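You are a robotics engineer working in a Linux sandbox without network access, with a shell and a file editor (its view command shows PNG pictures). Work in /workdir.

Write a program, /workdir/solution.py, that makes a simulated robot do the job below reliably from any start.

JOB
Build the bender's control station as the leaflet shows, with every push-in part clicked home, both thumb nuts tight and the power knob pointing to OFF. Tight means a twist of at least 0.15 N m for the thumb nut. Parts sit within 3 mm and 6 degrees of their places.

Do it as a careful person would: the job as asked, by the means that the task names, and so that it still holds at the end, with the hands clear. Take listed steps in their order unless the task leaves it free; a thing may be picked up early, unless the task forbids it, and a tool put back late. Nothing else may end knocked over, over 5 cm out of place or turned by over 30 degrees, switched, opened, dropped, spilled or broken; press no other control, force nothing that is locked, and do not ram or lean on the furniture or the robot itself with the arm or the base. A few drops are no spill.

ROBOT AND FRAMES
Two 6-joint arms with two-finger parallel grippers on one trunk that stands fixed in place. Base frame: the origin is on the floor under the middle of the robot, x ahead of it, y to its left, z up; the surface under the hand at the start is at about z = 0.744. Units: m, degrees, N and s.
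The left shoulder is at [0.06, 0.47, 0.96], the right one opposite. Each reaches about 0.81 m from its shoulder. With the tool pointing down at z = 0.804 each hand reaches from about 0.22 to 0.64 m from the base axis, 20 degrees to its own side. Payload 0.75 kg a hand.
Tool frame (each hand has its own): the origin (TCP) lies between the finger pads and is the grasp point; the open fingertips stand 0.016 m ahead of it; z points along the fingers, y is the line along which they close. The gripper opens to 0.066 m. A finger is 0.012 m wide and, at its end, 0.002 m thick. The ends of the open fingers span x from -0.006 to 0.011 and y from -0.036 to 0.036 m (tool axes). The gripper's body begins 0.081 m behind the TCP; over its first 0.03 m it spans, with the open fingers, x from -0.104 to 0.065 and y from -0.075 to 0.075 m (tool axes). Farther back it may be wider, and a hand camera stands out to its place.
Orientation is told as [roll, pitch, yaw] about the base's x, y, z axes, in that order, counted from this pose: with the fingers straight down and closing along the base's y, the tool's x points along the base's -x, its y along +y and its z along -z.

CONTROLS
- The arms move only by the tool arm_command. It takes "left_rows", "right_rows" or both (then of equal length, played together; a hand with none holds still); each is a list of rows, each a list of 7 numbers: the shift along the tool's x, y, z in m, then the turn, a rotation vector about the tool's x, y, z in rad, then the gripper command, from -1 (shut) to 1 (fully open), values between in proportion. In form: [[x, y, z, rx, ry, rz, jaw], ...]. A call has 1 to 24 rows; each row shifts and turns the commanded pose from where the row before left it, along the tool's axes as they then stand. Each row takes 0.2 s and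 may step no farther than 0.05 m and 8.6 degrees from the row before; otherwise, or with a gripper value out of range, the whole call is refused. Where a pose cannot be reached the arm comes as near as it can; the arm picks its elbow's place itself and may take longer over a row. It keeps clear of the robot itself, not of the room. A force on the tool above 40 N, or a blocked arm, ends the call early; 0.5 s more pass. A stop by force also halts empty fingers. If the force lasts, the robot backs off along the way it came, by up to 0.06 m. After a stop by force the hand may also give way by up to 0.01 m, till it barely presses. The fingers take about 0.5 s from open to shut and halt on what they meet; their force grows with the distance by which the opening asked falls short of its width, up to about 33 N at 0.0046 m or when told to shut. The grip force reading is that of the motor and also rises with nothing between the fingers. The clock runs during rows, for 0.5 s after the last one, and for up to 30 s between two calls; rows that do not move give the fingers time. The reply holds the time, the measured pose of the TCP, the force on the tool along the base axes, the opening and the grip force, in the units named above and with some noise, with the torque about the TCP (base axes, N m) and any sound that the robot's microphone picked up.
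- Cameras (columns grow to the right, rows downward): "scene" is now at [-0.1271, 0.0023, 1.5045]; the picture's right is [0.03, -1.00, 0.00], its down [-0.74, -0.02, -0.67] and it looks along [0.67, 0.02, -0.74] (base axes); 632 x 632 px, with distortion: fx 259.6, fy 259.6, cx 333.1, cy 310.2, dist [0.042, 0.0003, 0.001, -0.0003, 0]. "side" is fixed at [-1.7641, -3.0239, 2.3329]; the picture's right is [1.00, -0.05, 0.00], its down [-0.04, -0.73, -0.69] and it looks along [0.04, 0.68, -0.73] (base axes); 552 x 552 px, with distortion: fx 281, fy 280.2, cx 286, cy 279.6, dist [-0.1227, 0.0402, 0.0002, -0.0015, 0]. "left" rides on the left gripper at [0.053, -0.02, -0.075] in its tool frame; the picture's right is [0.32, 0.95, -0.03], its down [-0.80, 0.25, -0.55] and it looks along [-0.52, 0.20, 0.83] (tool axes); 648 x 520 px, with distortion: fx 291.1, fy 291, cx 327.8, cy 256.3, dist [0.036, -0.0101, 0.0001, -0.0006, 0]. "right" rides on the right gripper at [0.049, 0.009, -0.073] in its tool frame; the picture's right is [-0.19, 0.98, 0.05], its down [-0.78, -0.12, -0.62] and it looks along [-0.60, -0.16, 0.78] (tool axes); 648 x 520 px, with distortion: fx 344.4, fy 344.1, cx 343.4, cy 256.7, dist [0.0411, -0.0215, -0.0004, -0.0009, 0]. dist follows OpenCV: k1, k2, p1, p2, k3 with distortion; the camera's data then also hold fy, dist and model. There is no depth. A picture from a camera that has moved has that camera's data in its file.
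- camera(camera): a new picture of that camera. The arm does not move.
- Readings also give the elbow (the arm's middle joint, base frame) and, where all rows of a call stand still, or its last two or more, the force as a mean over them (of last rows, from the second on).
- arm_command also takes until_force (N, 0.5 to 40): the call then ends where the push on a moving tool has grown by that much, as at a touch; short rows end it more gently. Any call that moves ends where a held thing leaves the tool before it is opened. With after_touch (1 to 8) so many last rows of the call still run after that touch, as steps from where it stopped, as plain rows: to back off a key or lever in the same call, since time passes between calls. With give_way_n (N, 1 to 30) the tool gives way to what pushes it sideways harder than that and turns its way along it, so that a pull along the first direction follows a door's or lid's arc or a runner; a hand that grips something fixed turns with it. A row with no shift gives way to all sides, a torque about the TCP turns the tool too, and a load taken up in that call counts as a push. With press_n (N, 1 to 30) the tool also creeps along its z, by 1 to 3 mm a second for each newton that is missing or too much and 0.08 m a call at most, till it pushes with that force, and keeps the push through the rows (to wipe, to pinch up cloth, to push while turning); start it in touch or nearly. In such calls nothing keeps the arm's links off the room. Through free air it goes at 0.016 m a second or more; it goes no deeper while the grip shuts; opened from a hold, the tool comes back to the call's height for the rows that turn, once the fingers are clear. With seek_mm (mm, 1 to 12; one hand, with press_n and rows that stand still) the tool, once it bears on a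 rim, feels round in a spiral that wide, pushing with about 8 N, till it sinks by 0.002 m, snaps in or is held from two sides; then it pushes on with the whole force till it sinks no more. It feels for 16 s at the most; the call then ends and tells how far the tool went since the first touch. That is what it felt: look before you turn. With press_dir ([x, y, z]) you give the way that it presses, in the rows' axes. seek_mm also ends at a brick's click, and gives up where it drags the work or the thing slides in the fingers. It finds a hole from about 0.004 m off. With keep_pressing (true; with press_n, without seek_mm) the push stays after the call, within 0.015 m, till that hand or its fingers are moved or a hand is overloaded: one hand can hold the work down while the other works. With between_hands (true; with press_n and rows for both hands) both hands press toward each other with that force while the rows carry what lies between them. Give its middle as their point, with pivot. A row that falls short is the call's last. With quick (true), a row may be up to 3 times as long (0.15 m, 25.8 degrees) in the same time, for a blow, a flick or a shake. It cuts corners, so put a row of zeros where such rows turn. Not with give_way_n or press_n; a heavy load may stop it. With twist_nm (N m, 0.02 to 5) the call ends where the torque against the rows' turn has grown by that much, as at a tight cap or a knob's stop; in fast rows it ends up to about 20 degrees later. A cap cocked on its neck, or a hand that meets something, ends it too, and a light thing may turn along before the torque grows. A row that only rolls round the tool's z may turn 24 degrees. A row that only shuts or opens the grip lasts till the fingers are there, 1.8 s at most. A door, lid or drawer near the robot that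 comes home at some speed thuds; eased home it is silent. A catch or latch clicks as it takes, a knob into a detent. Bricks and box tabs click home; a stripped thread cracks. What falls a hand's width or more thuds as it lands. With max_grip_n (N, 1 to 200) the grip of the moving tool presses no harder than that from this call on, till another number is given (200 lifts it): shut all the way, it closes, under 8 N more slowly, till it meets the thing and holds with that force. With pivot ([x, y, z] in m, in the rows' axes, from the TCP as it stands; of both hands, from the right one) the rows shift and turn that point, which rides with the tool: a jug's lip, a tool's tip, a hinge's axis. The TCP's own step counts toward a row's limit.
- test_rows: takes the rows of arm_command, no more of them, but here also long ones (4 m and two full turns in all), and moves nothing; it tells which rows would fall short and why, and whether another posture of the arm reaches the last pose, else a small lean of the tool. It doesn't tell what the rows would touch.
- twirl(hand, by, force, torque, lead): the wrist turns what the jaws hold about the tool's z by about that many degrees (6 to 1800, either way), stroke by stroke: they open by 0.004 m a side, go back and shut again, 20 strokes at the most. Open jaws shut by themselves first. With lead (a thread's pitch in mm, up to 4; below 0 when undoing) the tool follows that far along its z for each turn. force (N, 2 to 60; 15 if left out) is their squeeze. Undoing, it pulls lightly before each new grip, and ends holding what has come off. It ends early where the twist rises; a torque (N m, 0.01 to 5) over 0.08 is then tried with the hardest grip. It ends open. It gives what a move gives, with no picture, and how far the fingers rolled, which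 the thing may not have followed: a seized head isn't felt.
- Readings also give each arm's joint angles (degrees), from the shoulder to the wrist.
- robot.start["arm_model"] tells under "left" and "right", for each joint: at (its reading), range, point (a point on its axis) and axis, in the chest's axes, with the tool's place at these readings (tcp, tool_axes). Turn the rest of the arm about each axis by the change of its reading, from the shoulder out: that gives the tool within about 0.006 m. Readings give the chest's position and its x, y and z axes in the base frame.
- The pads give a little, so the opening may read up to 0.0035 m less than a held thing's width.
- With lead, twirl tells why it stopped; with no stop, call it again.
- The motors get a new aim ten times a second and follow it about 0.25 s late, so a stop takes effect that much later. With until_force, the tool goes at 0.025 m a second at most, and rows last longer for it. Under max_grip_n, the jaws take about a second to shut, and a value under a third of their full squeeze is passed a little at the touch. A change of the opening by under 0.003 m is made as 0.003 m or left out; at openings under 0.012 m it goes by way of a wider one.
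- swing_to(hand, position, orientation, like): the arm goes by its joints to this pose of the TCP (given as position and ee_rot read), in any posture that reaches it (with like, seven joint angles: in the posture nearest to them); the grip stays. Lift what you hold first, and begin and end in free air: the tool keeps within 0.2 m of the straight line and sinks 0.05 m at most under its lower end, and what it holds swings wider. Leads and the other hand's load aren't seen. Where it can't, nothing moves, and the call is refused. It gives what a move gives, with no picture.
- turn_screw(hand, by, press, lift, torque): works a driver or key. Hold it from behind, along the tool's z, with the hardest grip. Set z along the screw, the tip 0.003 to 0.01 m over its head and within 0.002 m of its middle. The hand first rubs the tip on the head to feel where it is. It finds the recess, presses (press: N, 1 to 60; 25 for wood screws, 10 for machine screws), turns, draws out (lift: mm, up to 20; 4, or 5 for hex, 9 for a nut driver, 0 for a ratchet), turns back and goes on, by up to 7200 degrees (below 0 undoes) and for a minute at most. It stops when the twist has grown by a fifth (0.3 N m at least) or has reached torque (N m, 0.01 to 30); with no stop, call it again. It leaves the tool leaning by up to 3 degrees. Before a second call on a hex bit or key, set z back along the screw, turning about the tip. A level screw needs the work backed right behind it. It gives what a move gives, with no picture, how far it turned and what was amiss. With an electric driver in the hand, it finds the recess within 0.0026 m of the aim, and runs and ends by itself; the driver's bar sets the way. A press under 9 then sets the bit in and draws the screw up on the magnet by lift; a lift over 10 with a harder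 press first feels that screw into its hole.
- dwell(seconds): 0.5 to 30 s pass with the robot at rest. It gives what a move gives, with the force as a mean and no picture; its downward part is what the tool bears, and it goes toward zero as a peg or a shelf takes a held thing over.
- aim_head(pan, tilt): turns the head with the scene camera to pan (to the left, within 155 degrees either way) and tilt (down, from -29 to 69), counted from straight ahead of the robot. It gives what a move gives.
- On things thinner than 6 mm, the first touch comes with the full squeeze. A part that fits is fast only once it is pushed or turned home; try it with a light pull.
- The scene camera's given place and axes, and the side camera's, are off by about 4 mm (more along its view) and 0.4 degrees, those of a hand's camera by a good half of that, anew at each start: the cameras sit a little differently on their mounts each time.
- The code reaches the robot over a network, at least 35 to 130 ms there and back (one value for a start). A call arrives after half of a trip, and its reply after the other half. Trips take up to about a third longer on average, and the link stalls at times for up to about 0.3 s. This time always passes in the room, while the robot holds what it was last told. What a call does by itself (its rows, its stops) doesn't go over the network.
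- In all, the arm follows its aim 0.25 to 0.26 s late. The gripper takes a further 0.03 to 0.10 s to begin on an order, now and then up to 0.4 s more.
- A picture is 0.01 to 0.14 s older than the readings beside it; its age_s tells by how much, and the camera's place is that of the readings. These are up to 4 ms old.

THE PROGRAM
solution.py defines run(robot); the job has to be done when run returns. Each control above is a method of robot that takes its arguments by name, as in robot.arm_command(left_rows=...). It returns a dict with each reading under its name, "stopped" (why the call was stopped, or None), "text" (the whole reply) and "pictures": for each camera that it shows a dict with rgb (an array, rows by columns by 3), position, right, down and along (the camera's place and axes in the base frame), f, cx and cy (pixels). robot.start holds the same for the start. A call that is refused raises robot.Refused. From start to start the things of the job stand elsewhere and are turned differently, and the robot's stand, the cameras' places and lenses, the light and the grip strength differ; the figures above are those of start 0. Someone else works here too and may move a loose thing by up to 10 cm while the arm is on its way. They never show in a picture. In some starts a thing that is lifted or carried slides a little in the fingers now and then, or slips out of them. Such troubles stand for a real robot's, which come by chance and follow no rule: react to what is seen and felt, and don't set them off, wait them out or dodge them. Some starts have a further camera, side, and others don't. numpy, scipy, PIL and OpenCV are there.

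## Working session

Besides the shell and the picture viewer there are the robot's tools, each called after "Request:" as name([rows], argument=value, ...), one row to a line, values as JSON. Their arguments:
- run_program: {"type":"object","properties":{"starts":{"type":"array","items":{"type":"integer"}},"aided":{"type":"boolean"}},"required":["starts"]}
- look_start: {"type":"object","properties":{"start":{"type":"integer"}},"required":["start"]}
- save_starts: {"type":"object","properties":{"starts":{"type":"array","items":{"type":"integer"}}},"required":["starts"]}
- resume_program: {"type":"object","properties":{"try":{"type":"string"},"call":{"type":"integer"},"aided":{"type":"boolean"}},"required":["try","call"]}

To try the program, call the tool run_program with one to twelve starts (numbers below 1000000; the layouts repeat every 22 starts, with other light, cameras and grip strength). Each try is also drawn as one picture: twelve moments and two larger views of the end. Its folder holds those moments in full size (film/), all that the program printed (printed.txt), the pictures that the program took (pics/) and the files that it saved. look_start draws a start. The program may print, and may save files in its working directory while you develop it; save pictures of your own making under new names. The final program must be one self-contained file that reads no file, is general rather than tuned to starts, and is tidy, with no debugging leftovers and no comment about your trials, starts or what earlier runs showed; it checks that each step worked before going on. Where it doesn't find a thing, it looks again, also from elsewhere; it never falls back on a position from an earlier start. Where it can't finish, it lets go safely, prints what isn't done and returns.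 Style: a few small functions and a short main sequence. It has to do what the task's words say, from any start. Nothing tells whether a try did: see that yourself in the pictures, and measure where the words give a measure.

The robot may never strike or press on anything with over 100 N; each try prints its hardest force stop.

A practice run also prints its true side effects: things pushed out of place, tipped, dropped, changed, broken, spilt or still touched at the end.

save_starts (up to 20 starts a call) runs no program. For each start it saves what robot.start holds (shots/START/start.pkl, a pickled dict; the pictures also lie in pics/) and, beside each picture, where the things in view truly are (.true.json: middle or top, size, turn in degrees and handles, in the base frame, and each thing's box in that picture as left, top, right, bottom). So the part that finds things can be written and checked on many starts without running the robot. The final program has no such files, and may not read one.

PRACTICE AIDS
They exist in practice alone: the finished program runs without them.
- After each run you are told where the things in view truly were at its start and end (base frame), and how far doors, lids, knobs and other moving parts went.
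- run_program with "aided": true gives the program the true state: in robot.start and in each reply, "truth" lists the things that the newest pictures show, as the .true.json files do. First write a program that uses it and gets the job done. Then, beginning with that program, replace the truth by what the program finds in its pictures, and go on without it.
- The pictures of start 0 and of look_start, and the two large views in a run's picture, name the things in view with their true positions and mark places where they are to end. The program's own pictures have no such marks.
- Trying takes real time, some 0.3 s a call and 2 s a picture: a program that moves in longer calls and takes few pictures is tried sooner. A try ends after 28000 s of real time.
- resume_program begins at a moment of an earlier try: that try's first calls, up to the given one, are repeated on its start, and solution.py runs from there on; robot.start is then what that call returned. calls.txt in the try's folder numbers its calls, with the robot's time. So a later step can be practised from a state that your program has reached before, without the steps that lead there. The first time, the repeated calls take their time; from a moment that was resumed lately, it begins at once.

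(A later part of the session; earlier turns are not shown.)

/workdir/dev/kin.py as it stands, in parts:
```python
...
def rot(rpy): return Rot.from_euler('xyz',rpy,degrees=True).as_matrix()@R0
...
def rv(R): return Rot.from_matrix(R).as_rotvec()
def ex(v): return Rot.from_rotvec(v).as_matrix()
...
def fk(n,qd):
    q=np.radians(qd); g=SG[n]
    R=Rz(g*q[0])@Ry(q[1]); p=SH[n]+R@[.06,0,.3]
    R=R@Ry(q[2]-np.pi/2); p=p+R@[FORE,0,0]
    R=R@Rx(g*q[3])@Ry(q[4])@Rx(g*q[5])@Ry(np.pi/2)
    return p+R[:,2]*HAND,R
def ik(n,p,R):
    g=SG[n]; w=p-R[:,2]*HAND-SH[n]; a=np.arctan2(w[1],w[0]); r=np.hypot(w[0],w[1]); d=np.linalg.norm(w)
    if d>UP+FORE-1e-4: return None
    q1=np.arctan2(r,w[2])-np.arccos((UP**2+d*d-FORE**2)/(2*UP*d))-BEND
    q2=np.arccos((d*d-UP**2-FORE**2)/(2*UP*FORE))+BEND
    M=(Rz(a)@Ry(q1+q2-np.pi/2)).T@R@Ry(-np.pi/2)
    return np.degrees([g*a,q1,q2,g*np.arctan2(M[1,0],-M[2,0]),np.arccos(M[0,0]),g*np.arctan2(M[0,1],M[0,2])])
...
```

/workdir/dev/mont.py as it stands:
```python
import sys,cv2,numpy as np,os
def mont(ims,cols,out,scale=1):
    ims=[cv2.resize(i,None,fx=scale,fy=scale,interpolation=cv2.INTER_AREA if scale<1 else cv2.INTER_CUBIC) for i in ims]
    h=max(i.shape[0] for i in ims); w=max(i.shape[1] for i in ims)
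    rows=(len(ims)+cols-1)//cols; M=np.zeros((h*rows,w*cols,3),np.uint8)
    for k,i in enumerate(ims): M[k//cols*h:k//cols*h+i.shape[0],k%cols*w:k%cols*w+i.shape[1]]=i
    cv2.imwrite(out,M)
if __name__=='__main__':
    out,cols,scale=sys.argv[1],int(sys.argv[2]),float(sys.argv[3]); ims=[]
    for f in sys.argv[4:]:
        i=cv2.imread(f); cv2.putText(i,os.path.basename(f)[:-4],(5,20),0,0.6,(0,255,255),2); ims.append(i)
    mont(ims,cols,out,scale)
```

Request:
run_program(starts=[8,1,15,19], aided=true)

```text
start 8: the program ran to its end; ended at 236 s after 180 calls; force stops 0; side effects: none; picture: runs/006_start8/film.png
truly, at the start (base frame, m): control station base middle [0.423, 0.071, 0.77], turned -107.0 degrees; control station cover middle [0.568, 0.329, 0.769], turned -79.0 degrees; plug-in relay middle [0.665, -0.159, 0.756], turned -87.0 degrees; plug-in relay middle [0.532, -0.164, 0.756], turned -151.0 degrees; fuse carrier middle [0.579, -0.077, 0.75], turned -100.0 degrees; fuse carrier middle [0.361, -0.143, 0.75], turned 105.0 degrees; fuse carrier middle [0.599, -0.14, 0.75], turned -36.0 degrees; green contact block middle [0.378, -0.077, 0.753], turned -110.0 degrees; green contact block middle [0.356, 0.426, 0.753], turned -85.0 degrees; red contact block middle [0.515, -0.277, 0.753], turned 145.0 degrees; green button cap middle [0.674, -0.316, 0.746], turned -102.0 degrees; black button cap middle [0.438, -0.298, 0.746], turned -103.0 degrees; stop button cap middle [0.672, -0.208, 0.75], turned -63.0 degrees; power knob middle [0.612, -0.207, 0.749], turned -99.0 degrees; pilot bulb middle [0.395, 0.351, 0.745], turned -82.0 degrees; lamp lens middle [0.382, -0.198, 0.746], turned -96.0 degrees
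truly, at the end (base frame, m): control station base middle [0.423, 0.071, 0.77], turned -107.0 degrees; control station cover middle [0.568, 0.329, 0.769], turned -79.0 degrees; plug-in relay middle [0.665, -0.159, 0.756], turned -87.0 degrees; plug-in relay middle [0.532, -0.164, 0.756], turned -151.0 degrees; fuse carrier middle [0.579, -0.077, 0.75], turned -100.0 degrees; fuse carrier middle [0.361, -0.143, 0.75], turned 105.0 degrees; fuse carrier middle [0.599, -0.14, 0.75], turned -36.0 degrees; green contact block middle [0.378, -0.077, 0.753], turned -110.0 degrees; green contact block middle [0.356, 0.426, 0.753], turned -85.0 degrees; red contact block middle [0.515, -0.277, 0.753], turned 145.0 degrees; green button cap middle [0.674, -0.316, 0.746], turned -102.0 degrees; black button cap middle [0.438, -0.298, 0.746], turned -103.0 degrees; stop button cap middle [0.672, -0.208, 0.75], turned -63.0 degrees; power knob middle [0.612, -0.207, 0.749], turned -99.0 degrees; lamp lens middle [0.382, -0.198, 0.746], turned -96.0 degrees; thumb nut middle [0.458, 0.249, 0.742], turned -90.0 degrees
36.6  60.9 -10.9  67.5  29.5] dq [ 0.14  2.53  0.81 -1.1  -0.31  0.33]
right t 208.8 cmd [ 0.3438 -0.0142  0.9482] err [  0.4  -2.6 -24.7] [-3.   0.4  0.1] F [ 2.6  3.2 -0.3] w 0.0659 q [58.3 21.6 91.4 -1.6 39.3  0.5] dq [ 0.22  2.53  0.15 -1.69  0.12  0.66]
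right t 210.4 cmd [0.3325 0.0176 0.9343] err [ 0.7 -6.6 -9. ] [-1.8  0.   0.1] F [-2.1 -5.   0.1] w 0.0659 q [61.4 22.8 90.8 -4.6 34.  19.7] dq [-0.14  0.29  0.79 -0.83  0.47 -0.1 ]
right t 212.6 cmd [ 0.4762 -0.0393  0.9155] err [ 0.6 -1.6 -6.7] [-1.4 -0.1  0.1] F [-8.1 -7.5 -1. ] w 0.0659 q [ 44.3  50.6  39.1   4.6  82.2 -31.9] dq [ 0.17  0.86 -0.51 -1.01  0.59  0.1 ]
right t 214.6 cmd [0.4101 0.0355 0.933 ] err [  1.3  -4.2 -20. ] [-2.1  0.5  0.3] F [-3.3 -6.  -1.7] w 0.0659 q [55.9 50.5 39.  -3.  78.2  8.9] dq [-0.14  1.46  0.84 -0.64 -0.17 -0.47]
right t 217.2 cmd [ 0.3696 -0.0074  0.9852] err [  1.5   0.8 -27.3] [-2.6  0.6  0. ] F [4.9 6.1 0.2] w 0.0659 q [ 50.   35.7  58.7  17.9  76.5 -51. ] dq [ 0.37  2.63  0.11 -1.26 -0.51  0.2 ]
right t 219.7 cmd [0.3821 0.0347 0.9765] err [  1.7  -2.1 -20.6] [-2.5  0.4  0.1] F [1.9 4.2 0.4] w 0.0659 q [ 64.6  32.7  69.2 -28.7  53.6 -29. ] dq [-0.05  1.91  0.14 -0.66  0.41 -0.17]
right t 222.5 cmd [0.3289 0.0086 0.9616] err [  0.2  -1.6 -24.5] [-3.1  0.1  0.4] F [3.  6.6 0. ] w 0.0659 q [ 64.4  22.4  88.3 -16.1  41.   26.1] dq [ 0.31  2.49  0.02 -1.48  0.42  0.26]
right t 224.1 cmd [0.3379 0.0202 0.923 ] err [ 0.1 -3.8 -8.8] [-1.5 -0.4  0.3] F [-3.5 -6.3  0. ] w 0.0659 q [60.6 27.7 82.4 -1.3 44.2  0.4] dq [ 0.12  0.48  0.47 -1.21  0.12  0.21]
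right t 226.1 cmd [ 0.4204 -0.0615  0.9411] err [ 0.2 -1.6 -6.8] [-1.2 -0.2  0.1] F [-3.8 -5.1 -1.4] w 0.0659 q [ 53.2  31.2  70.5 -14.3  66.6 -19.9] dq [ 0.2   0.51  0.34 -1.04 -0.03  0.2 ]
right t 228.1 cmd [ 0.4855 -0.0755  0.8933] err [ 0.1 -2.3 -5.4] [-1.4 -0.1  0.5] F [-6.5 -4.5 -0.4] w 0.0659 q [ 35.8  40.4  65.   22.8  62.5 -65.2] dq [ 0.14  0.47 -0.32 -1.47  0.49  0.32]
right t 230.3 cmd [0.3325 0.0253 0.9262] err [ 2.2 -3.1 -8.1] [-1.2 -0.2  0.1] F [-5.1 -8.7 -2.6] w 0.0659 q [ 61.   49.4  39.1  -0.6  92.3 -41.2] dq [-0.13  0.55  0.5  -0.76 -0.07 -0.34]
right t 232.6 cmd [ 0.35 -0.2   1.  ] err [  2.4   3.7 -12.2] [-1.8  0.6  0.6] F [3.2 3.9 0.1] w 0.0659 q [43.6 10.3 90.7 -0.9 80.8  0.2] dq [ 0.65  2.38 -0.89 -0.9   0.31  0.2 ]
right t 235.5 cmd [ 0.3  -0.65  1.05] err [-1.2  2.   1.7] [-0.4 -0.4  0.4] F [-3.2  1.3 -2.8] w 0.0659 q [-36.6 -11.9 104.6  -0.1  86.7  -0.1] dq [ 0.27 -0.75  0.29 -0.1  -0.14 -0.1 ]

start 1: the program ran to its end; ended at 243 s after 179 calls; force stops 0; side effects: none; picture: runs/006_start1/film.png
truly, at the start (base frame, m): control station base middle [0.448, 0.147, 0.78], turned -79.0 degrees; control station cover middle [0.508, 0.462, 0.778], turned -87.0 degrees; plug-in relay middle [0.552, -0.142, 0.763], turned -60.0 degrees; plug-in relay middle [0.623, -0.101, 0.763], turned -89.0 degrees; fuse carrier middle [0.533, -0.055, 0.757], turned -53.0 degrees; fuse carrier middle [0.415, -0.032, 0.757], turned 108.0 degrees; fuse carrier middle [0.703, -0.219, 0.757], turned 5.0 degrees; green contact block middle [0.572, -0.086, 0.761], turned 105.0 degrees; green contact block middle [0.638, -0.184, 0.761], turned 35.0 degrees; red contact block middle [0.372, -0.07, 0.761], turned -106.0 degrees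; green button cap middle [0.47, -0.203, 0.752], turned -64.0 degrees; black button cap middle [0.518, -0.111, 0.752], turned -89.0 degrees; stop button cap middle [0.435, -0.095, 0.757], turned -64.0 degrees; power knob middle [0.57, 0.009, 0.756], turned -100.0 degrees; pilot bulb middle [0.374, 0.375, 0.752], turned -71.0 degrees; lamp lens middle [0.249, 0.48, 0.753], turned -86.0 degrees
truly, at the end (base frame, m): control station base middle [0.448, 0.147, 0.78], turned -79.0 degrees; control station cover middle [0.508, 0.462, 0.778], turned -87.0 degrees; plug-in relay middle [0.552, -0.142, 0.763], turned -60.0 degrees; plug-in relay middle [0.623, -0.101, 0.763], turned -89.0 degrees; fuse carrier middle [0.533, -0.055, 0.757], turned -53.0 degrees; fuse carrier middle [0.415, -0.032, 0.757], turned 108.0 degrees; fuse carrier middle [0.703, -0.219, 0.757], turned 5.0 degrees; green contact block middle [0.572, -0.086, 0.761], turned 105.0 degrees; green contact block middle [0.638, -0.184, 0.761], turned 35.0 degrees; red contact block middle [0.372, -0.07, 0.761], turned -106.0 degrees; green button cap middle [0.47, -0.203, 0.752], turned -64.0 degrees; black button cap middle [0.518, -0.111, 0.752], turned -89.0 degrees; stop button cap middle [0.435, -0.095, 0.757], turned -64.0 degrees; power knob middle [0.57, 0.009, 0.756], turned -100.0 degrees; pilot bulb middle [0.374, 0.375, 0.752], turned -71.0 degrees; lamp lens middle [0.249, 0.48, 0.753], turned -86.0 degrees
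.3 50.9 22.5 50.8 13.1] dq [ 0.03 -1.02  1.24 -0.08  0.08  0.02]
right t 209.4 cmd [0.3615 0.039  0.8981] err [ 2.  -1.3 -8.8] [-0.4  0.   0.1] F [ 2.7  5.2 -0.6] w 0.0661 q [ 65.4  40.4  65.3 -22.3  58.1  55.7] dq [-0.2   0.61  0.59 -0.22 -0.87 -0.05]
right t 212.1 cmd [0.4392 0.0356 0.9462] err [ -3.4  -1.9 -21.1] [-1.9  1.1 -0.1] F [-1.4 -0.5 -1.5] w 0.0661 q [ 56.3  39.7  61.  -12.5  50.9 -13.8] dq [ 0.24  1.52  0.64 -0.41  0.12  0.49]
right t 213.9 cmd [ 0.4909 -0.0022  0.9124] err [-0.8 -0.1  3.3] [ 0.  -0.1  0.1] F [-7.8 -7.9 -1.4] w 0.0661 q [ 43.6  49.2  43.2  13.3  67.8 -35.1] dq [ 0.08 -0.42  0.21 -0.03  0.23 -0.08]
right t 215.7 cmd [ 0.4591 -0.0178  0.9263] err [  1.6  -1.  -17. ] [-1.   0.9  0.2] F [ 6.2  5.9 -0.3] w 0.0661 q [ 47.2  47.2  45.9   3.8  74.4 -16.1] dq [-0.14  1.89 -0.49 -0.06  0.02 -0.44]
right t 219.6 cmd [ 0.4405 -0.0057  0.9457] err [-1.1 -1.2 -3.4] [-0.4  0.1 -0.2] F [-3.6 -3.5 -1.8] w 0.0661 q [  45.7   43.6   47.7   15.6   75.3 -121.6] dq [ 0.1  -0.36  1.25 -0.27 -0.71  0.15]
right t 224.4 cmd [0.3742 0.0524 0.9411] err [ 0.4 -1.3  2.1] [-0.  -0.3  0.1] F [-3.8 -8.8 -2.3] w 0.0661 q [ 65.   46.5  42.9 -19.5  77.1  47.6] dq [ 0.   -0.62  0.79 -0.31 -0.27 -0.06]
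right t 228.4 cmd [0.4374 0.0151 0.9415] err [-2.3 -1.6  2.3] [ 0.  -0.2  0.1] F [-3.2 -2.7  0.4] w 0.0661 q [ 46.2  45.2  45.6  19.4  73.6 -83.4] dq [ 0.07 -1.06  1.56 -0.11 -0.59 -0.23]
right t 231.4 cmd [0.433  0.0146 0.936 ] err [-0.3 -2.3 -0.2] [ 0.1 -0.1  0. ] F [-5.3 -7.3 -2.2] w 0.0661 q [51.8 44.6 46.2  1.5 72.8 -5.7] dq [-0.13 -0.87  1.62 -0.06 -0.85 -0.17]
right t 233.5 cmd [0.3238 0.0566 0.9253] err [  1.6  -2.3 -15. ] [-1.5  0.3 -0.1] F [ 3.6  7.4 -0.9] w 0.0661 q [ 59.8  30.6  81.   16.5  37.6 -28.8] dq [-0.11  1.4  -0.02 -0.63 -0.04  0.17]
right t 235.5 cmd [0.381  0.0432 0.9305] err [-1.6 -1.9  2.4] [ 0.2 -0.2  0.3] F [-3.4 -5.8 -1.1] w 0.0661 q [58.2 36.9 62.4 -0.6 57.5  1.3] dq [ 0.05 -0.87  1.24  0.03 -0.49 -0.28]
right t 237.3 cmd [0.3026 0.113  0.9531] err [-1.  -5.5  1.9] [-0.4 -0.2 -0.1] F [-2.3 -7.6  0.1] w 0.0661 q [68.9 37.1 59.8 -6.2 53.3 11.6] dq [ 0.02 -1.22  1.67 -0.37 -0.03  0.2 ]
right t 239.8 cmd [ 0.35 -0.2   1.  ] err [ 0.5  3.7 -6.1] [-0.1  0.2  0.1] F [3.4 3.9 0.6] w 0.0661 q [43.2  8.8 91.5  0.1 79.9  0. ] dq [ 0.25  0.88 -0.09  0.1  -0.59 -0.  ]
right t 242.7 cmd [ 0.3  -0.65  1.05] err [-2.2  0.8 -4.4] [ 1.4 -0.6  0.5] F [-2.8  3.4 -1.8] w 0.0661 q [-38.  -11.2 105.1   1.5  86.6  -1.7] dq [-1.13 -0.05  0.79  1.5  -0.24 -1.7 ]

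start 15: the program ran to its end; ended at 274 s after 180 calls; force stops 1, the hardest at 54 N; side effects: none; picture: runs/006_start15/film.png
truly, at the start (base frame, m): control station base middle [0.479, -0.065, 0.773], turned -96.0 degrees; control station cover middle [0.629, 0.202, 0.772], turned -77.0 degrees; plug-in relay middle [0.566, -0.224, 0.758], turned -57.0 degrees; plug-in relay middle [0.497, -0.309, 0.758], turned -18.0 degrees; fuse carrier middle [0.485, -0.221, 0.753], turned -136.0 degrees; fuse carrier middle [0.42, -0.203, 0.753], turned -93.0 degrees; fuse carrier middle [0.274, -0.252, 0.753], turned 107.0 degrees; green contact block middle [0.559, -0.343, 0.756], turned -76.0 degrees; green contact block middle [0.462, -0.263, 0.756], turned 77.0 degrees; red contact block middle [0.35, -0.26, 0.756], turned -89.0 degrees; green button cap middle [0.447, -0.375, 0.748], turned -142.0 degrees; black button cap middle [0.5, 0.269, 0.748], turned -108.0 degrees; stop button cap middle [0.643, -0.323, 0.753], turned -119.0 degrees; power knob middle [0.617, -0.377, 0.752], turned -124.0 degrees; pilot bulb middle [0.361, 0.216, 0.747], turned -105.0 degrees; lamp lens middle [0.338, -0.336, 0.749], turned -107.0 degrees
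truly, at the end (base frame, m): control station base middle [0.479, -0.065, 0.773], turned -96.0 degrees; control station cover middle [0.629, 0.202, 0.772], turned -77.0 degrees; plug-in relay middle [0.566, -0.224, 0.758], turned -57.0 degrees; plug-in relay middle [0.497, -0.309, 0.758], turned -18.0 degrees; fuse carrier middle [0.485, -0.221, 0.753], turned -136.0 degrees; fuse carrier middle [0.42, -0.203, 0.753], turned -93.0 degrees; fuse carrier middle [0.274, -0.252, 0.753], turned 107.0 degrees; green contact block middle [0.559, -0.343, 0.756], turned -76.0 degrees; green contact block middle [0.462, -0.263, 0.756], turned 77.0 degrees; red contact block middle [0.35, -0.26, 0.756], turned -89.0 degrees; green button cap middle [0.447, -0.375, 0.748], turned -142.0 degrees; black button cap middle [0.5, 0.269, 0.748], turned -108.0 degrees; stop button cap middle [0.643, -0.323, 0.753], turned -119.0 degrees; power knob middle [0.617, -0.377, 0.752], turned -124.0 degrees; pilot bulb middle [0.361, 0.216, 0.747], turned -105.0 degrees; lamp lens middle [0.338, -0.336, 0.749], turned -107.0 degrees
: 1, the hardest at 54 N
right t 244.4 cmd [ 0.4715 -0.038   0.8971] err [ 1.2 -2.6 -0.7] [-0.2  0.1  0.1] F [-6.7 -8.8 -1.7] w 0.066 q [49.4 50.4 42.2 -9.9 80.  52.6] dq [-0.22 -0.24  0.55 -0.05 -0.16 -0.38]
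   >> stops so far: 1, the hardest at 54 N
right t 246.4 cmd [ 0.4651 -0.1169  0.933 ] err [  0.3  -0.3 -14. ] [-1.3  1.3 -0.2] F [5.8 5.9 0.5] w 0.066 q [ 47.4  35.   67.1 -18.1  72.8  39.6] dq [-0.03  1.95 -0.86  0.19  0.81 -0.24]
   >> stops so far: 1, the hardest at 54 N
right t 250.1 cmd [ 0.358  -0.1024  0.9322] err [ 2.4 -3.2 -8.9] [-1.4  0.7  0. ] F [3.2 5.3 0.2] w 0.066 q [ 57.2  19.7  91.8 -18.5  60.  142.5] dq [-0.4   1.21 -0.25  0.02  0.44 -0.66]
   >> stops so far: 1, the hardest at 54 N
right t 253.6 cmd [ 0.4537 -0.1292  0.916 ] err [ 0.1 -1.9  1.7] [-0.4 -0.1 -0.1] F [-5.4 -5.3 -1.6] w 0.066 q [41.5 33.8 67.6 -2.2 76.  33.3] dq [-0.08 -0.15 -0.05 -0.3   0.45  0.03]
   >> stops so far: 1, the hardest at 54 N
right t 255.2 cmd [ 0.4316 -0.0849  0.95  ] err [  1.8  -4.6 -14.7] [-1.7  1.  -0.1] F [5.1 6.  1.1] w 0.066 q [45.4 28.9 73.3  0.6 65.5 41.6] dq [-0.26  1.44  0.12 -0.46  0.39 -0.15]
   >> stops so far: 1, the hardest at 54 N
right t 258.1 cmd [ 0.4287 -0.0811  0.957 ] err [  0.4  -0.2 -14.3] [-1.4  1.1 -0.2] F [6.1 4.6 1.1] w 0.066 q [ 43.7  24.6  80.6   9.1  55.5 -24.2] dq [ 0.07  1.68 -0.4  -0.43  0.49  0.33]
   >> stops so far: 1, the hardest at 54 N
right t 261.4 cmd [ 0.4143 -0.0429  0.978 ] err [ 0.7 -3.2  0.6] [-0.4 -0.2 -0.3] F [-4.1 -7.  -3.6] w 0.066 q [ 57.6  34.1  58.4 -21.8  78.9  68.7] dq [-0.12 -0.38  0.61 -0.4   0.14  0.05]
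   >> stops so far: 1, the hardest at 54 N
right t 263.7 cmd [ 0.4544 -0.0971  0.9057] err [-0.  -1.1  3.4] [-0.3 -0.1  0.4] F [-6.4 -6.4 -1.3] w 0.066 q [44.1 40.2 57.8 -2.2 80.3 77.7] dq [-0.01 -0.28 -0.24 -0.23  0.55 -0.44]
   >> stops so far: 1, the hardest at 54 N
right t 268.8 cmd [ 0.4691 -0.1223  0.954 ] err [  0.1  -0.  -14.5] [-1.4  1.1  0. ] F [5.4 5.  0.7] w 0.066 q [ 40.   26.4  77.5   1.   59.  -73.4] dq [ 0.09  1.71 -0.32 -0.44  0.4   0.15]
   >> stops so far: 1, the hardest at 54 N
right t 271.4 cmd [ 0.35 -0.2   1.  ] err [ 3.2  1.8 -8.7] [-0.6 -0.1  0.5] F [ 3.4  3.6 -0.1] w 0.066 q [43.1  9.2 91.5 -0.5 79.8 -0.4] dq [ 0.15  1.28 -0.09 -0.5  -0.69 -0.4 ]
   >> stops so far: 1, the hardest at 54 N
right t 274.4 cmd [ 0.3  -0.65  1.05] err [-2.2  1.1 -1.7] [ 0.8 -0.3  0.4] F [-2.9  2.  -2.1] w 0.066 q [-37.4 -11.4 104.9   0.8  86.8  -1. ] dq [-0.53 -0.25  0.59  0.8  -0.04 -1.  ]

start 19: the program ran to its end; ended at 269 s after 179 calls; force stops 0; side effects: none; picture: runs/006_start19/film.png
truly, at the start (base frame, m): control station base middle [0.455, 0.08, 0.783], turned -94.0 degrees; control station cover middle [0.581, 0.386, 0.782], turned -100.0 degrees; plug-in relay middle [0.456, -0.155, 0.768], turned -10.0 degrees; plug-in relay middle [0.653, -0.098, 0.768], turned -114.0 degrees; fuse carrier middle [0.416, -0.192, 0.763], turned 105.0 degrees; fuse carrier middle [0.432, -0.224, 0.763], turned 120.0 degrees; fuse carrier middle [0.505, -0.236, 0.763], turned -91.0 degrees; green contact block middle [0.596, -0.097, 0.766], turned -166.0 degrees; green contact block middle [0.612, -0.14, 0.766], turned -75.0 degrees; red contact block middle [0.617, 0.015, 0.766], turned -99.0 degrees; green button cap middle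 [0.379, -0.255, 0.758], turned -61.0 degrees; black button cap middle [0.454, 0.229, 0.758], turned -62.0 degrees; stop button cap middle [0.662, -0.202, 0.763], turned -58.0 degrees; power knob middle [0.381, 0.367, 0.762], turned -128.0 degrees; lamp lens middle [0.539, -0.163, 0.759], turned -77.0 degrees; thumb nut middle [0.339, 0.153, 0.755], turned -108.0 degrees
truly, at the end (base frame, m): control station base middle [0.455, 0.08, 0.783], turned -94.0 degrees; control station cover middle [0.581, 0.386, 0.782], turned -100.0 degrees; plug-in relay middle [0.456, -0.155, 0.768], turned -10.0 degrees; plug-in relay middle [0.653, -0.098, 0.768], turned -114.0 degrees; fuse carrier middle [0.416, -0.192, 0.763], turned 105.0 degrees; fuse carrier middle [0.432, -0.224, 0.763], turned 120.0 degrees; fuse carrier middle [0.505, -0.236, 0.763], turned -91.0 degrees; green contact block middle [0.596, -0.097, 0.766], turned -166.0 degrees; green contact block middle [0.612, -0.14, 0.766], turned -75.0 degrees; red contact block middle [0.617, 0.015, 0.766], turned -99.0 degrees; green button cap middle [0.379, -0.255, 0.758], turned -61.0 degrees; black button cap middle [0.454, 0.229, 0.758], turned -62.0 degrees; stop button cap middle [0.662, -0.202, 0.763], turned -58.0 degrees; power knob middle [0.381, 0.367, 0.762], turned -128.0 degrees; lamp lens middle [0.539, -0.163, 0.759], turned -77.0 degrees; thumb nut middle [0.339, 0.153, 0.755], turned -108.0 degrees
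0.7 97.5 45. ] dq [-0.04  0.21  1.43 -1.09 -0.41 -0.18]
right t 235.0 cmd [0.4038 0.0464 0.9185] err [  1.   -5.  -26.3] [-2.5  0.9  0.1] F [ 2.2  4.1 -0.3] w 0.0661 q [ 58.8  38.8  69.  -12.5  43.8 103. ] dq [-0.22  2.19  0.41 -0.42 -0.01 -0.31]
right t 239.6 cmd [0.335  0.0116 0.9472] err [  0.5  -4.5 -29.5] [-3.1  0.7  0. ] F [ 2.2  3.3 -1.8] w 0.0661 q [ 57.5  25.4  86.3  10.5  42.1 -49.4] dq [ 0.1   2.64  0.56 -1.46 -0.14  0.5 ]
right t 243.5 cmd [0.3736 0.0148 0.9248] err [ -1.4  -4.4 -10.2] [-1.9 -0.1  0.2] F [-3.9 -7.2 -1.3] w 0.0661 q [59.1 34.5 69.1 -7.2 58.5 61.2] dq [ 0.22  0.59  0.71 -1.13  0.42  0.21]
right t 246.9 cmd [0.4022 0.0125 0.971 ] err [ -1.4  -3.4 -11.1] [-1.6 -0.3 -0.2] F [-6.5 -6.5 -2.6] w 0.0661 q [ 50.2  36.   58.5  14.   67.4 -39.8] dq [ 0.31  0.07  1.57 -1.42 -0.64  0.44]
right t 248.6 cmd [0.3925 0.0172 0.9773] err [  1.7  -2.6 -23.6] [-2.7  0.5  0.1] F [4.7 5.9 1. ] w 0.0661 q [ 52.4  35.9  59.4   9.7  65.8 -28.2] dq [ 0.1   2.    0.29 -1.37  0.07  0.17]
right t 250.6 cmd [0.4242 0.0263 0.9778] err [  0.6  -4.2 -11.2] [-1.8  0.1  0. ] F [-6.3 -9.5 -1.9] w 0.0661 q [53.9 44.9 39.9 -1.4 77.8  1. ] dq [ 0.06  0.29  1.21 -1.04 -0.01 -0.11]
right t 252.7 cmd [ 0.516  -0.0642  0.9171] err [ -1.4  -2.4 -19.9] [-2.3  0.7  0.1] F [4.1 3.4 0.1] w 0.0661 q [ 34.7  38.8  69.5  29.   48.8 -55.7] dq [ 0.32  1.61  0.24 -1.98 -0.19  0.87]
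right t 254.7 cmd [ 0.4917 -0.0277  0.9075] err [ 0.2 -4.6 -9.3] [-1.4  0.1  0. ] F [-6.3 -7.9 -1.8] w 0.0661 q [ 44.5  47.9  47.2   2.7  69.4 -12.6] dq [-0.09  0.31  0.99 -0.95 -0.2  -0.04]
right t 257.2 cmd [0.3219 0.0735 0.9707] err [  0.   -5.2 -36.3] [-4.   0.7  0.2] F [ 0.3 -1.3 -2.6] w 0.0661 q [ 69.4  36.1  64.8 -19.6  57.1  38.1] dq [-0.03  2.74  1.17 -0.71  0.04 -0.09]
right t 260.0 cmd [ 0.393  -0.0109  0.9511] err [-1.6 -2.7 -9.8] [-1.4 -0.4 -0.2] F [-6.  -6.8 -2.1] w 0.0661 q [ 51.   37.3  57.8   8.8  74.9 -43.3] dq [ 0.41  0.01  1.57 -1.38 -0.78  0.58]
right t 263.9 cmd [0.4368 0.0021 0.9415] err [  1.   -4.1 -30.3] [-3.   1.4 -0.2] F [ 5.1  4.  -1.3] w 0.0661 q [48.5 32.5 77.7 12.9 37.4 44.6] dq [-0.1   2.76 -0.09 -1.36  0.34  0.68]
right t 266.1 cmd [ 0.35 -0.2   1.  ] err [  1.5   2.6 -13.4] [-1.5  0.8 -0.1] F [2.9 4.4 1. ] w 0.0661 q [43.4 10.  91.3 -0.6 80.3  0.7] dq [ 0.45  2.08 -0.29 -0.6  -0.19  0.7 ]
right t 269.1 cmd [ 0.3  -0.65  1.05] err [-2.   2.9  1.9] [-0.4  0.   0.4] F [-3.   2.8 -2.4] w 0.0661 q [-36.5 -11.9 104.6  -0.3  87.1   0.1] dq [ 0.37 -0.75  0.29 -0.3   0.26  0.1 ]
```

```bash
cd /workdir; ls runs; df -h . | tail -1; du -sh runs
```

```text
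002_start1
004_start0
005_start0
006_start1
006_start15
006_start19
006_start8
/dev/vda        252G  2.1G   80G   3% /
601M	runs
```

```bash
cd /workdir; grep -n -B2 -A3 STOP runs/006_start15/printed.txt | cut -c1-260; cat >> dev/kin.py <<'E'
def jac(n,q):
    p,R=fk(n,q); J=np.zeros((6,6))
    for i in range(6):
        d=np.zeros(6); d[i]=1e-3; p2,R2=fk(n,q+d); J[:,i]=np.r_[p2-p,rv(R2@R.T)]/np.radians(1e-3)
    return J
E
cat > /tmp/t.py <<'E'
import sys; sys.path.insert(0,'dev')
from kin import *
for s in (8,1,19):
  L=pickle.load(open(f'runs/006_start{s}/log.pkl','rb')); st=L[0][-1]
  for N in('left','right'):
    cp=np.array(st[N+'_position']); cR=rot(st[N+'_ee_rot']); D=[];T=[];G=[]
    for k,n,rows,_,r in L:
        if k!='cmd' or n!=N: continue
        for w in rows: cp=cp+cR@w[:3]; cR=cR@ex(w[3:6])
        if n+'_mean force' not in r: continue
        pm=np.array(r[n+'_position']); Rm=rot(r[n+'_ee_rot']); q=ik(n,pm,Rm)
        D.append(np.radians(q-ik(n,cp,cR))); J=jac(n,q); T.append(J.T@np.r_[r[n+'_mean force'],r[n+'_torque']]); 
        G.append(J[2])
    D=np.array(D);T=np.array(T);G=np.array(G)
    print(s,N,len(D))
    for j in range(6):
        A=np.c_[T[:,j],G[:,j],np.ones(len(D))]; c=np.linalg.lstsq(A,D[:,j],rcond=1e-6)[0]
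        print('  j',j,'kp %.1f'%(1/c[0]),'g %.2f'%(c[1]/c[0]),'off deg %.2f'%np.degrees(c[2]),'res %.2f'%np.degrees((A@c-D[:,j]).std()),'dq pct',np.degrees(np.percentile(D[:,j],[3,25,50,75,97])).round(2),'tau',np.percentile(T[:,j],[3,25,75,97]).round(2))
E
python3 /tmp/t.py
```

```text
1-   >> stops so far: 1, the hardest at 54 N
2-   >> stopped in row 17 (left hand): the force on the tool passed its limit at 54 N (the readings are from after the stop); the commanded pose is now the measured one
3:STOP stopped in row 17 (left hand): the force on the tool passed its limit at 54 N (the readings are from after the stop); the commanded pose is now the measured one
4-left t 4.1 cmd [0.3  0.65 1.05] err [ -1.3 -48.1  -9.3] [-2.8 -0.1 -4.6] F [-0.9 -1.2  0.7] w 0.066 q [-30.8 -15.2 110.    2.5  86.7   1.3] dq [ 6.07 -4.05  5.69  2.5  -0.14  1.3 ]
5-   >> stops so far: 1, the hardest at 54 N
6-right t 6.5 cmd [ 0.3  -0.65  1.05] err [-1.7  4.4 -1.7] [ 1.1 -0.1  0.3] F [-2.9  2.6 -1.4] w 0.066 q [-37.  -11.5 104.9   0.9  87.2  -0.4] dq [-0.13 -0.35  0.59  0.9   0.36 -0.4 ]
8 left 55
  j 0 kp -6.8 g -0.00 off deg 5.66 res 10.71 dq pct [-1.4  -0.05  0.08 11.42 28.5 ] tau [-0.62 -0.14  0.15  0.45]
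  j 1 kp 56.3 g -20.77 off deg -11.61 res 4.89 dq pct [-12.34  -0.83  -0.33   1.55   3.58] tau [-0.53  0.02  0.58  0.96]
  j 2 kp -60.6 g -102.91 off deg 35.45 res 12.78 dq pct [-7.44 -0.36  0.19  0.92 36.23] tau [-1.84 -1.31  1.71  2.09]
  j 3 kp 9.7 g 51.30 off deg -1.72 res 21.72 dq pct [-44.32 -21.77  -0.57  -0.27  11.35] tau [-0.18 -0.06  0.05  0.26]
  j 4 kp 61.9 g -55.15 off deg -6.54 res 10.22 dq pct [-27.17 -11.77  -0.23   0.27   0.61] tau [-1.49 -0.78  1.04  1.54]
  j 5 kp -0.3 g -0.00 off deg -13.55 res 33.41 dq pct [-80.03 -24.02  -0.08   0.36   0.67] tau [-0.05 -0.02  0.03  0.06]
8 right 30
  j 0 kp 191.1 g 0.00 off deg 0.08 res 0.15 dq pct [-0.21 -0.1   0.13  0.23  0.34] tau [-0.65 -0.3   0.26  0.48]
  j 1 kp -43.9 g -3.39 off deg 4.33 res 0.80 dq pct [-0.04  0.5   0.81  2.45  2.88] tau [-0.28  0.03  0.68  1.24]
  j 2 kp 406.9 g -45.53 off deg -1.89 res 0.47 dq pct [-0.44  0.03  0.3   0.71  1.41] tau [-1.99 -1.51  1.84  2.19]
  j 3 kp 408.3 g -35.78 off deg -1.20 res 0.24 dq pct [-1.8  -1.5  -1.28 -0.99 -0.65] tau [-0.13 -0.06  0.08  0.15]
  j 4 kp 3033.8 g -124.75 off deg -0.12 res 0.30 dq pct [-0.43 -0.19 -0.05  0.22  0.61] tau [-1.66 -0.93  1.31  1.75]
  j 5 kp -10.1 g -0.00 off deg 0.20 res 0.36 dq pct [-0.41  0.01  0.28  0.53  0.89] tau [-0.05 -0.03 -0.    0.03]
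1 left 55
  j 0 kp -3133.2 g -0.00 off deg -0.18 res 0.18 dq pct [-0.55 -0.29 -0.14 -0.04  0.08] tau [-0.38 -0.1   0.13  0.32]
  j 1 kp -47.2 g -1.25 off deg 1.40 res 0.63 dq pct [-0.77 -0.29  0.09  1.23  1.91] tau [-0.61 -0.05  0.61  1.04]
  j 2 kp 257.2 g -4.11 off deg -0.48 res 0.35 dq pct [-1.03 -0.56 -0.23  0.15  0.73] tau [-1.93 -1.42  1.83  2.2 ]
  j 3 kp -54.5 g -0.73 off deg 0.57 res 0.54 dq pct [-0.06  0.14  0.43  0.98  1.62] tau [-0.14 -0.08  0.03  0.14]
  j 4 kp -547.3 g 10.16 off deg 0.32 res 0.34 dq pct [-0.27  0.01  0.38  0.55  0.99] tau [-1.41 -0.81  1.16  1.58]
  j 5 kp 9.5 g 0.00 off deg -0.45 res 0.49 dq pct [-1.57 -0.73 -0.5  -0.08  0.34] tau [-0.05 -0.02  0.02  0.04]
1 right 30
  j 0 kp 605.3 g 0.00 off deg -0.04 res 0.12 dq pct [-0.24 -0.13 -0.01  0.05  0.14] tau [-0.78 -0.26  0.35  0.72]
  j 1 kp -52.7 g -2.73 off deg 2.72 res 0.89 dq pct [-1.07 -0.78 -0.3   1.53  1.86] tau [-0.46 -0.03  1.11  1.46]
  j 2 kp 231.5 g -16.30 off deg -1.25 res 0.49 dq pct [-0.56 -0.33  0.49  1.    1.6 ] tau [-2.22 -1.49  2.16  2.38]
  j 3 kp 154.1 g 4.67 off deg -0.21 res 0.18 dq pct [-0.48 -0.29 -0.21 -0.04  0.24] tau [-0.19 -0.09  0.07  0.14]
  j 4 kp -901.3 g 66.20 off deg -0.32 res 0.42 dq pct [-0.87 -0.45 -0.05  0.25  0.73] tau [-1.77 -1.18  1.58  1.93]
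  j 5 kp 56.0 g 0.00 off deg -0.03 res 0.28 dq pct [-0.58 -0.19 -0.04  0.14  0.53] tau [-0.07 -0.03  0.02  0.05]
19 left 55
  j 0 kp 482.4 g 0.00 off deg -0.16 res 0.17 dq pct [-0.45 -0.27 -0.21 -0.05  0.13] tau [-0.57 -0.21  0.13  0.39]
  j 1 kp -1020.9 g -105.01 off deg 2.87 res 0.78 dq pct [-0.96 -0.65 -0.25  0.82  1.59] tau [-0.71  0.02  0.42  0.94]
  j 2 kp 259.0 g -9.75 off deg -0.58 res 0.32 dq pct [-0.6  -0.14  0.31  0.55  0.87] tau [-1.68 -1.01  1.43  1.91]
  j 3 kp 140.5 g 10.49 off deg 0.61 res 0.54 dq pct [-0.44  0.08  0.58  1.04  1.64] tau [-0.19 -0.04  0.09  0.21]
  j 4 kp -537.5 g -8.58 off deg -0.08 res 0.34 dq pct [-0.63 -0.39 -0.16  0.04  0.65] tau [-1.16 -0.6   0.96  1.44]
  j 5 kp 6.6 g 0.00 off deg -0.41 res 0.48 dq pct [-1.44 -0.78 -0.34 -0.04  0.46] tau [-0.05 -0.02  0.01  0.04]
19 right 30
  j 0 kp 391.8 g 0.00 off deg 0.10 res 0.14 dq pct [-0.14 -0.01  0.1   0.23  0.37] tau [-0.47 -0.15  0.21  0.85]
  j 1 kp -85.8 g -4.12 off deg 3.17 res 0.92 dq pct [0.04 0.4  0.72 2.17 2.86] tau [-0.68  0.17  1.11  1.48]
  j 2 kp 257.9 g 9.56 off deg 1.30 res 0.37 dq pct [-0.09  0.25  0.83  1.12  1.62] tau [-1.92 -1.25  2.32  2.52]
  j 3 kp -120.3 g 12.07 off deg -1.10 res 0.24 dq pct [-1.76 -1.36 -1.15 -0.94 -0.53] tau [-0.17 -0.1   0.07  0.12]
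  j 4 kp -1998.5 g 154.50 off deg -0.34 res 0.35 dq pct [-0.8  -0.36 -0.06  0.15  0.68] tau [-1.45 -0.88  1.75  2.1 ]
  j 5 kp 18.3 g 0.00 off deg 0.33 res 0.33 dq pct [-0.11  0.04  0.3   0.57  0.97] tau [-0.03 -0.01  0.02  0.04]
```

```bash
cd /workdir; grep -h -A1 '>>' runs/006_start{8,1,19}/printed.txt | cut -c1-260 | head; d=runs/006_start1/pics; python3 dev/mont.py v/a.png 4 0.75 $(ls $d/*left.png | sed -n '2,9p;32,38p') $(ls runs/006_start15/pics/*scene.png | tail -1)
```

```text
   >> left hand out of reach, approached as far as the arm can: row 13 (row 13: the arm can't take that pose from this posture; short by 0.003 m and 3.0 degrees)
left t 105.3 cmd [0.3858 0.3013 0.9246] err [ 21.7  64.1 -16.1] [ 32.3 -16.  -64.9] F [ 4.9 -0.3 -0.9] w 0.0659 q [ 16.1  -8.7 144.3  83.2   1.1 -57.9] dq [ -22.68   -4.54   15.91  119.33  -36.99 -207.63]
```

View /workdir/v/a.png

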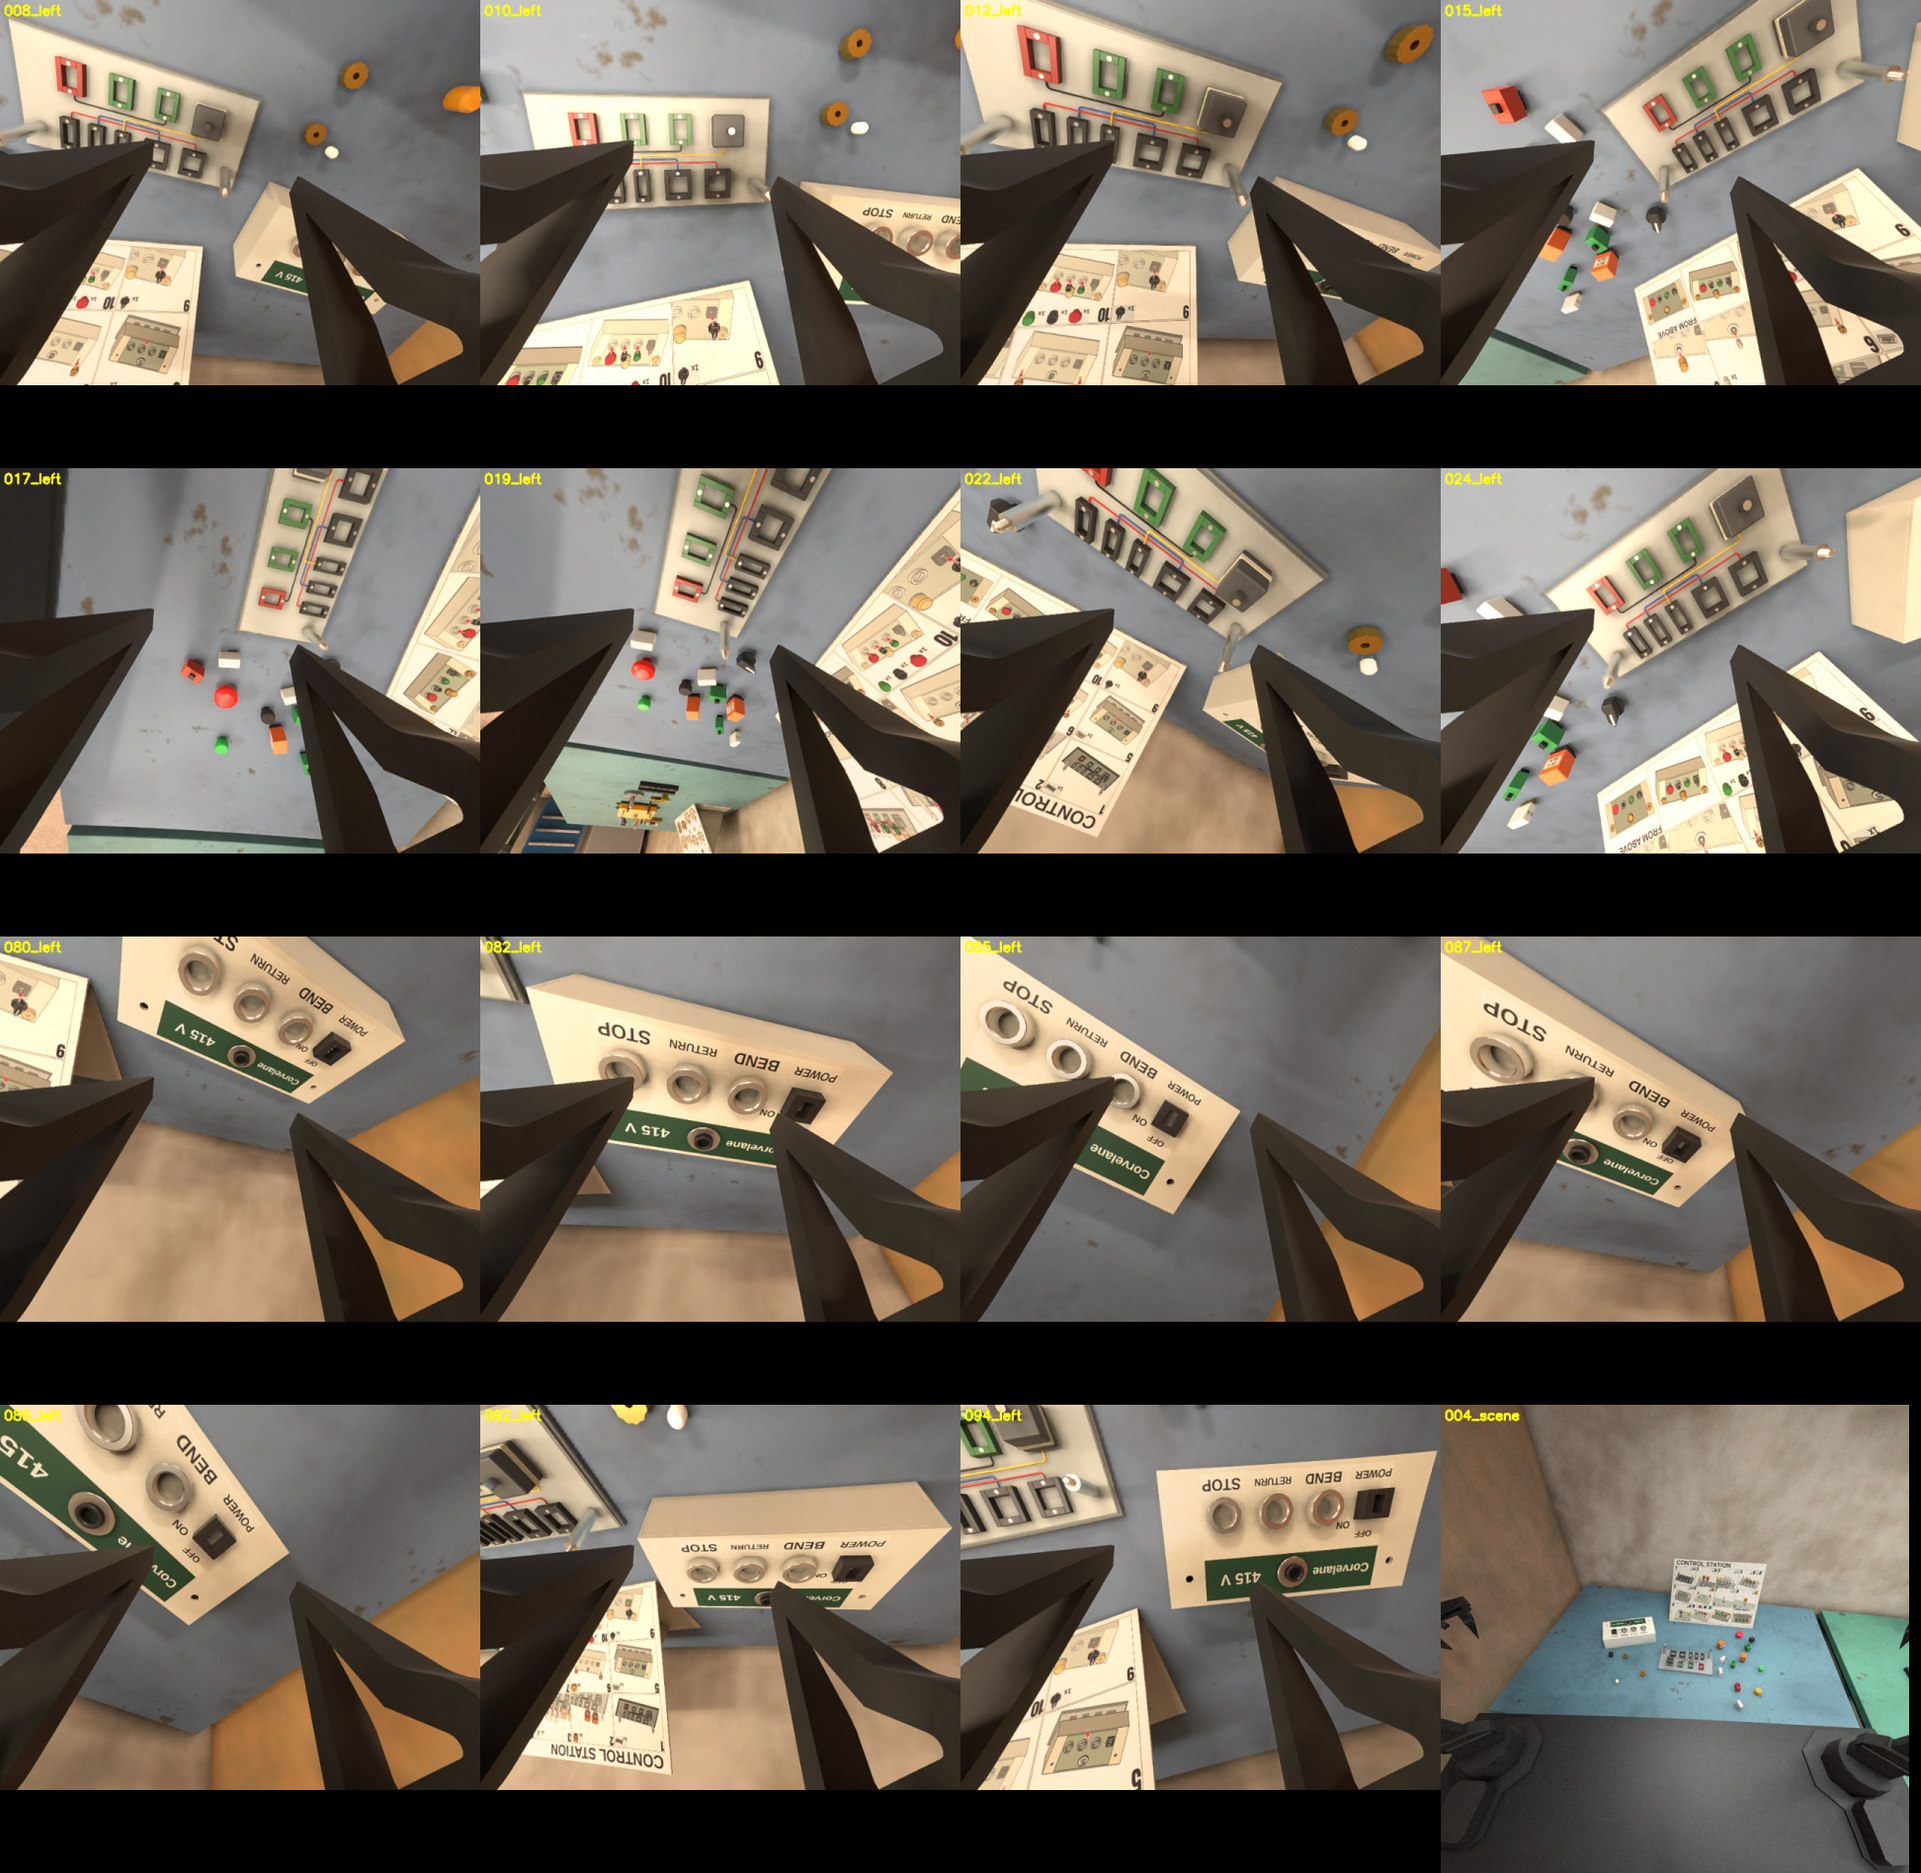

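```bash
cd /workdir; cat > /tmp/t.py <<'E'
import cv2,numpy as np
def crop(f,x0,y0,x1,y1,k):
    i=cv2.imread(f)[y0:y1,x0:x1]; i=cv2.resize(i,None,fx=k,fy=k,interpolation=cv2.INTER_CUBIC)
    for x in range((x0//20+1)*20,x1,20): cv2.line(i,(int((x-x0+.5)*k),0),(int((x-x0+.5)*k),8),(0,255,255)); cv2.putText(i,str(x),(int((x-x0)*k)-12,20),0,.4,(0,255,255))
    for y in range((y0//20+1)*20,y1,20): cv2.line(i,(0,int((y-y0+.5)*k)),(8,int((y-y0+.5)*k)),(0,255,255)); cv2.putText(i,str(y),(10,int((y-y0)*k)+5),0,.4,(0,255,255))
    return i
a=crop('runs/006_start1/pics/024_left.png',130,0,550,320,3)
b=crop('runs/006_start1/pics/094_left.png',228,50,648,290,3)
cv2.imwrite('v/a.png',np.vstack([a,b]))
E
python3 /tmp/t.py
```

```text
(no output)
```

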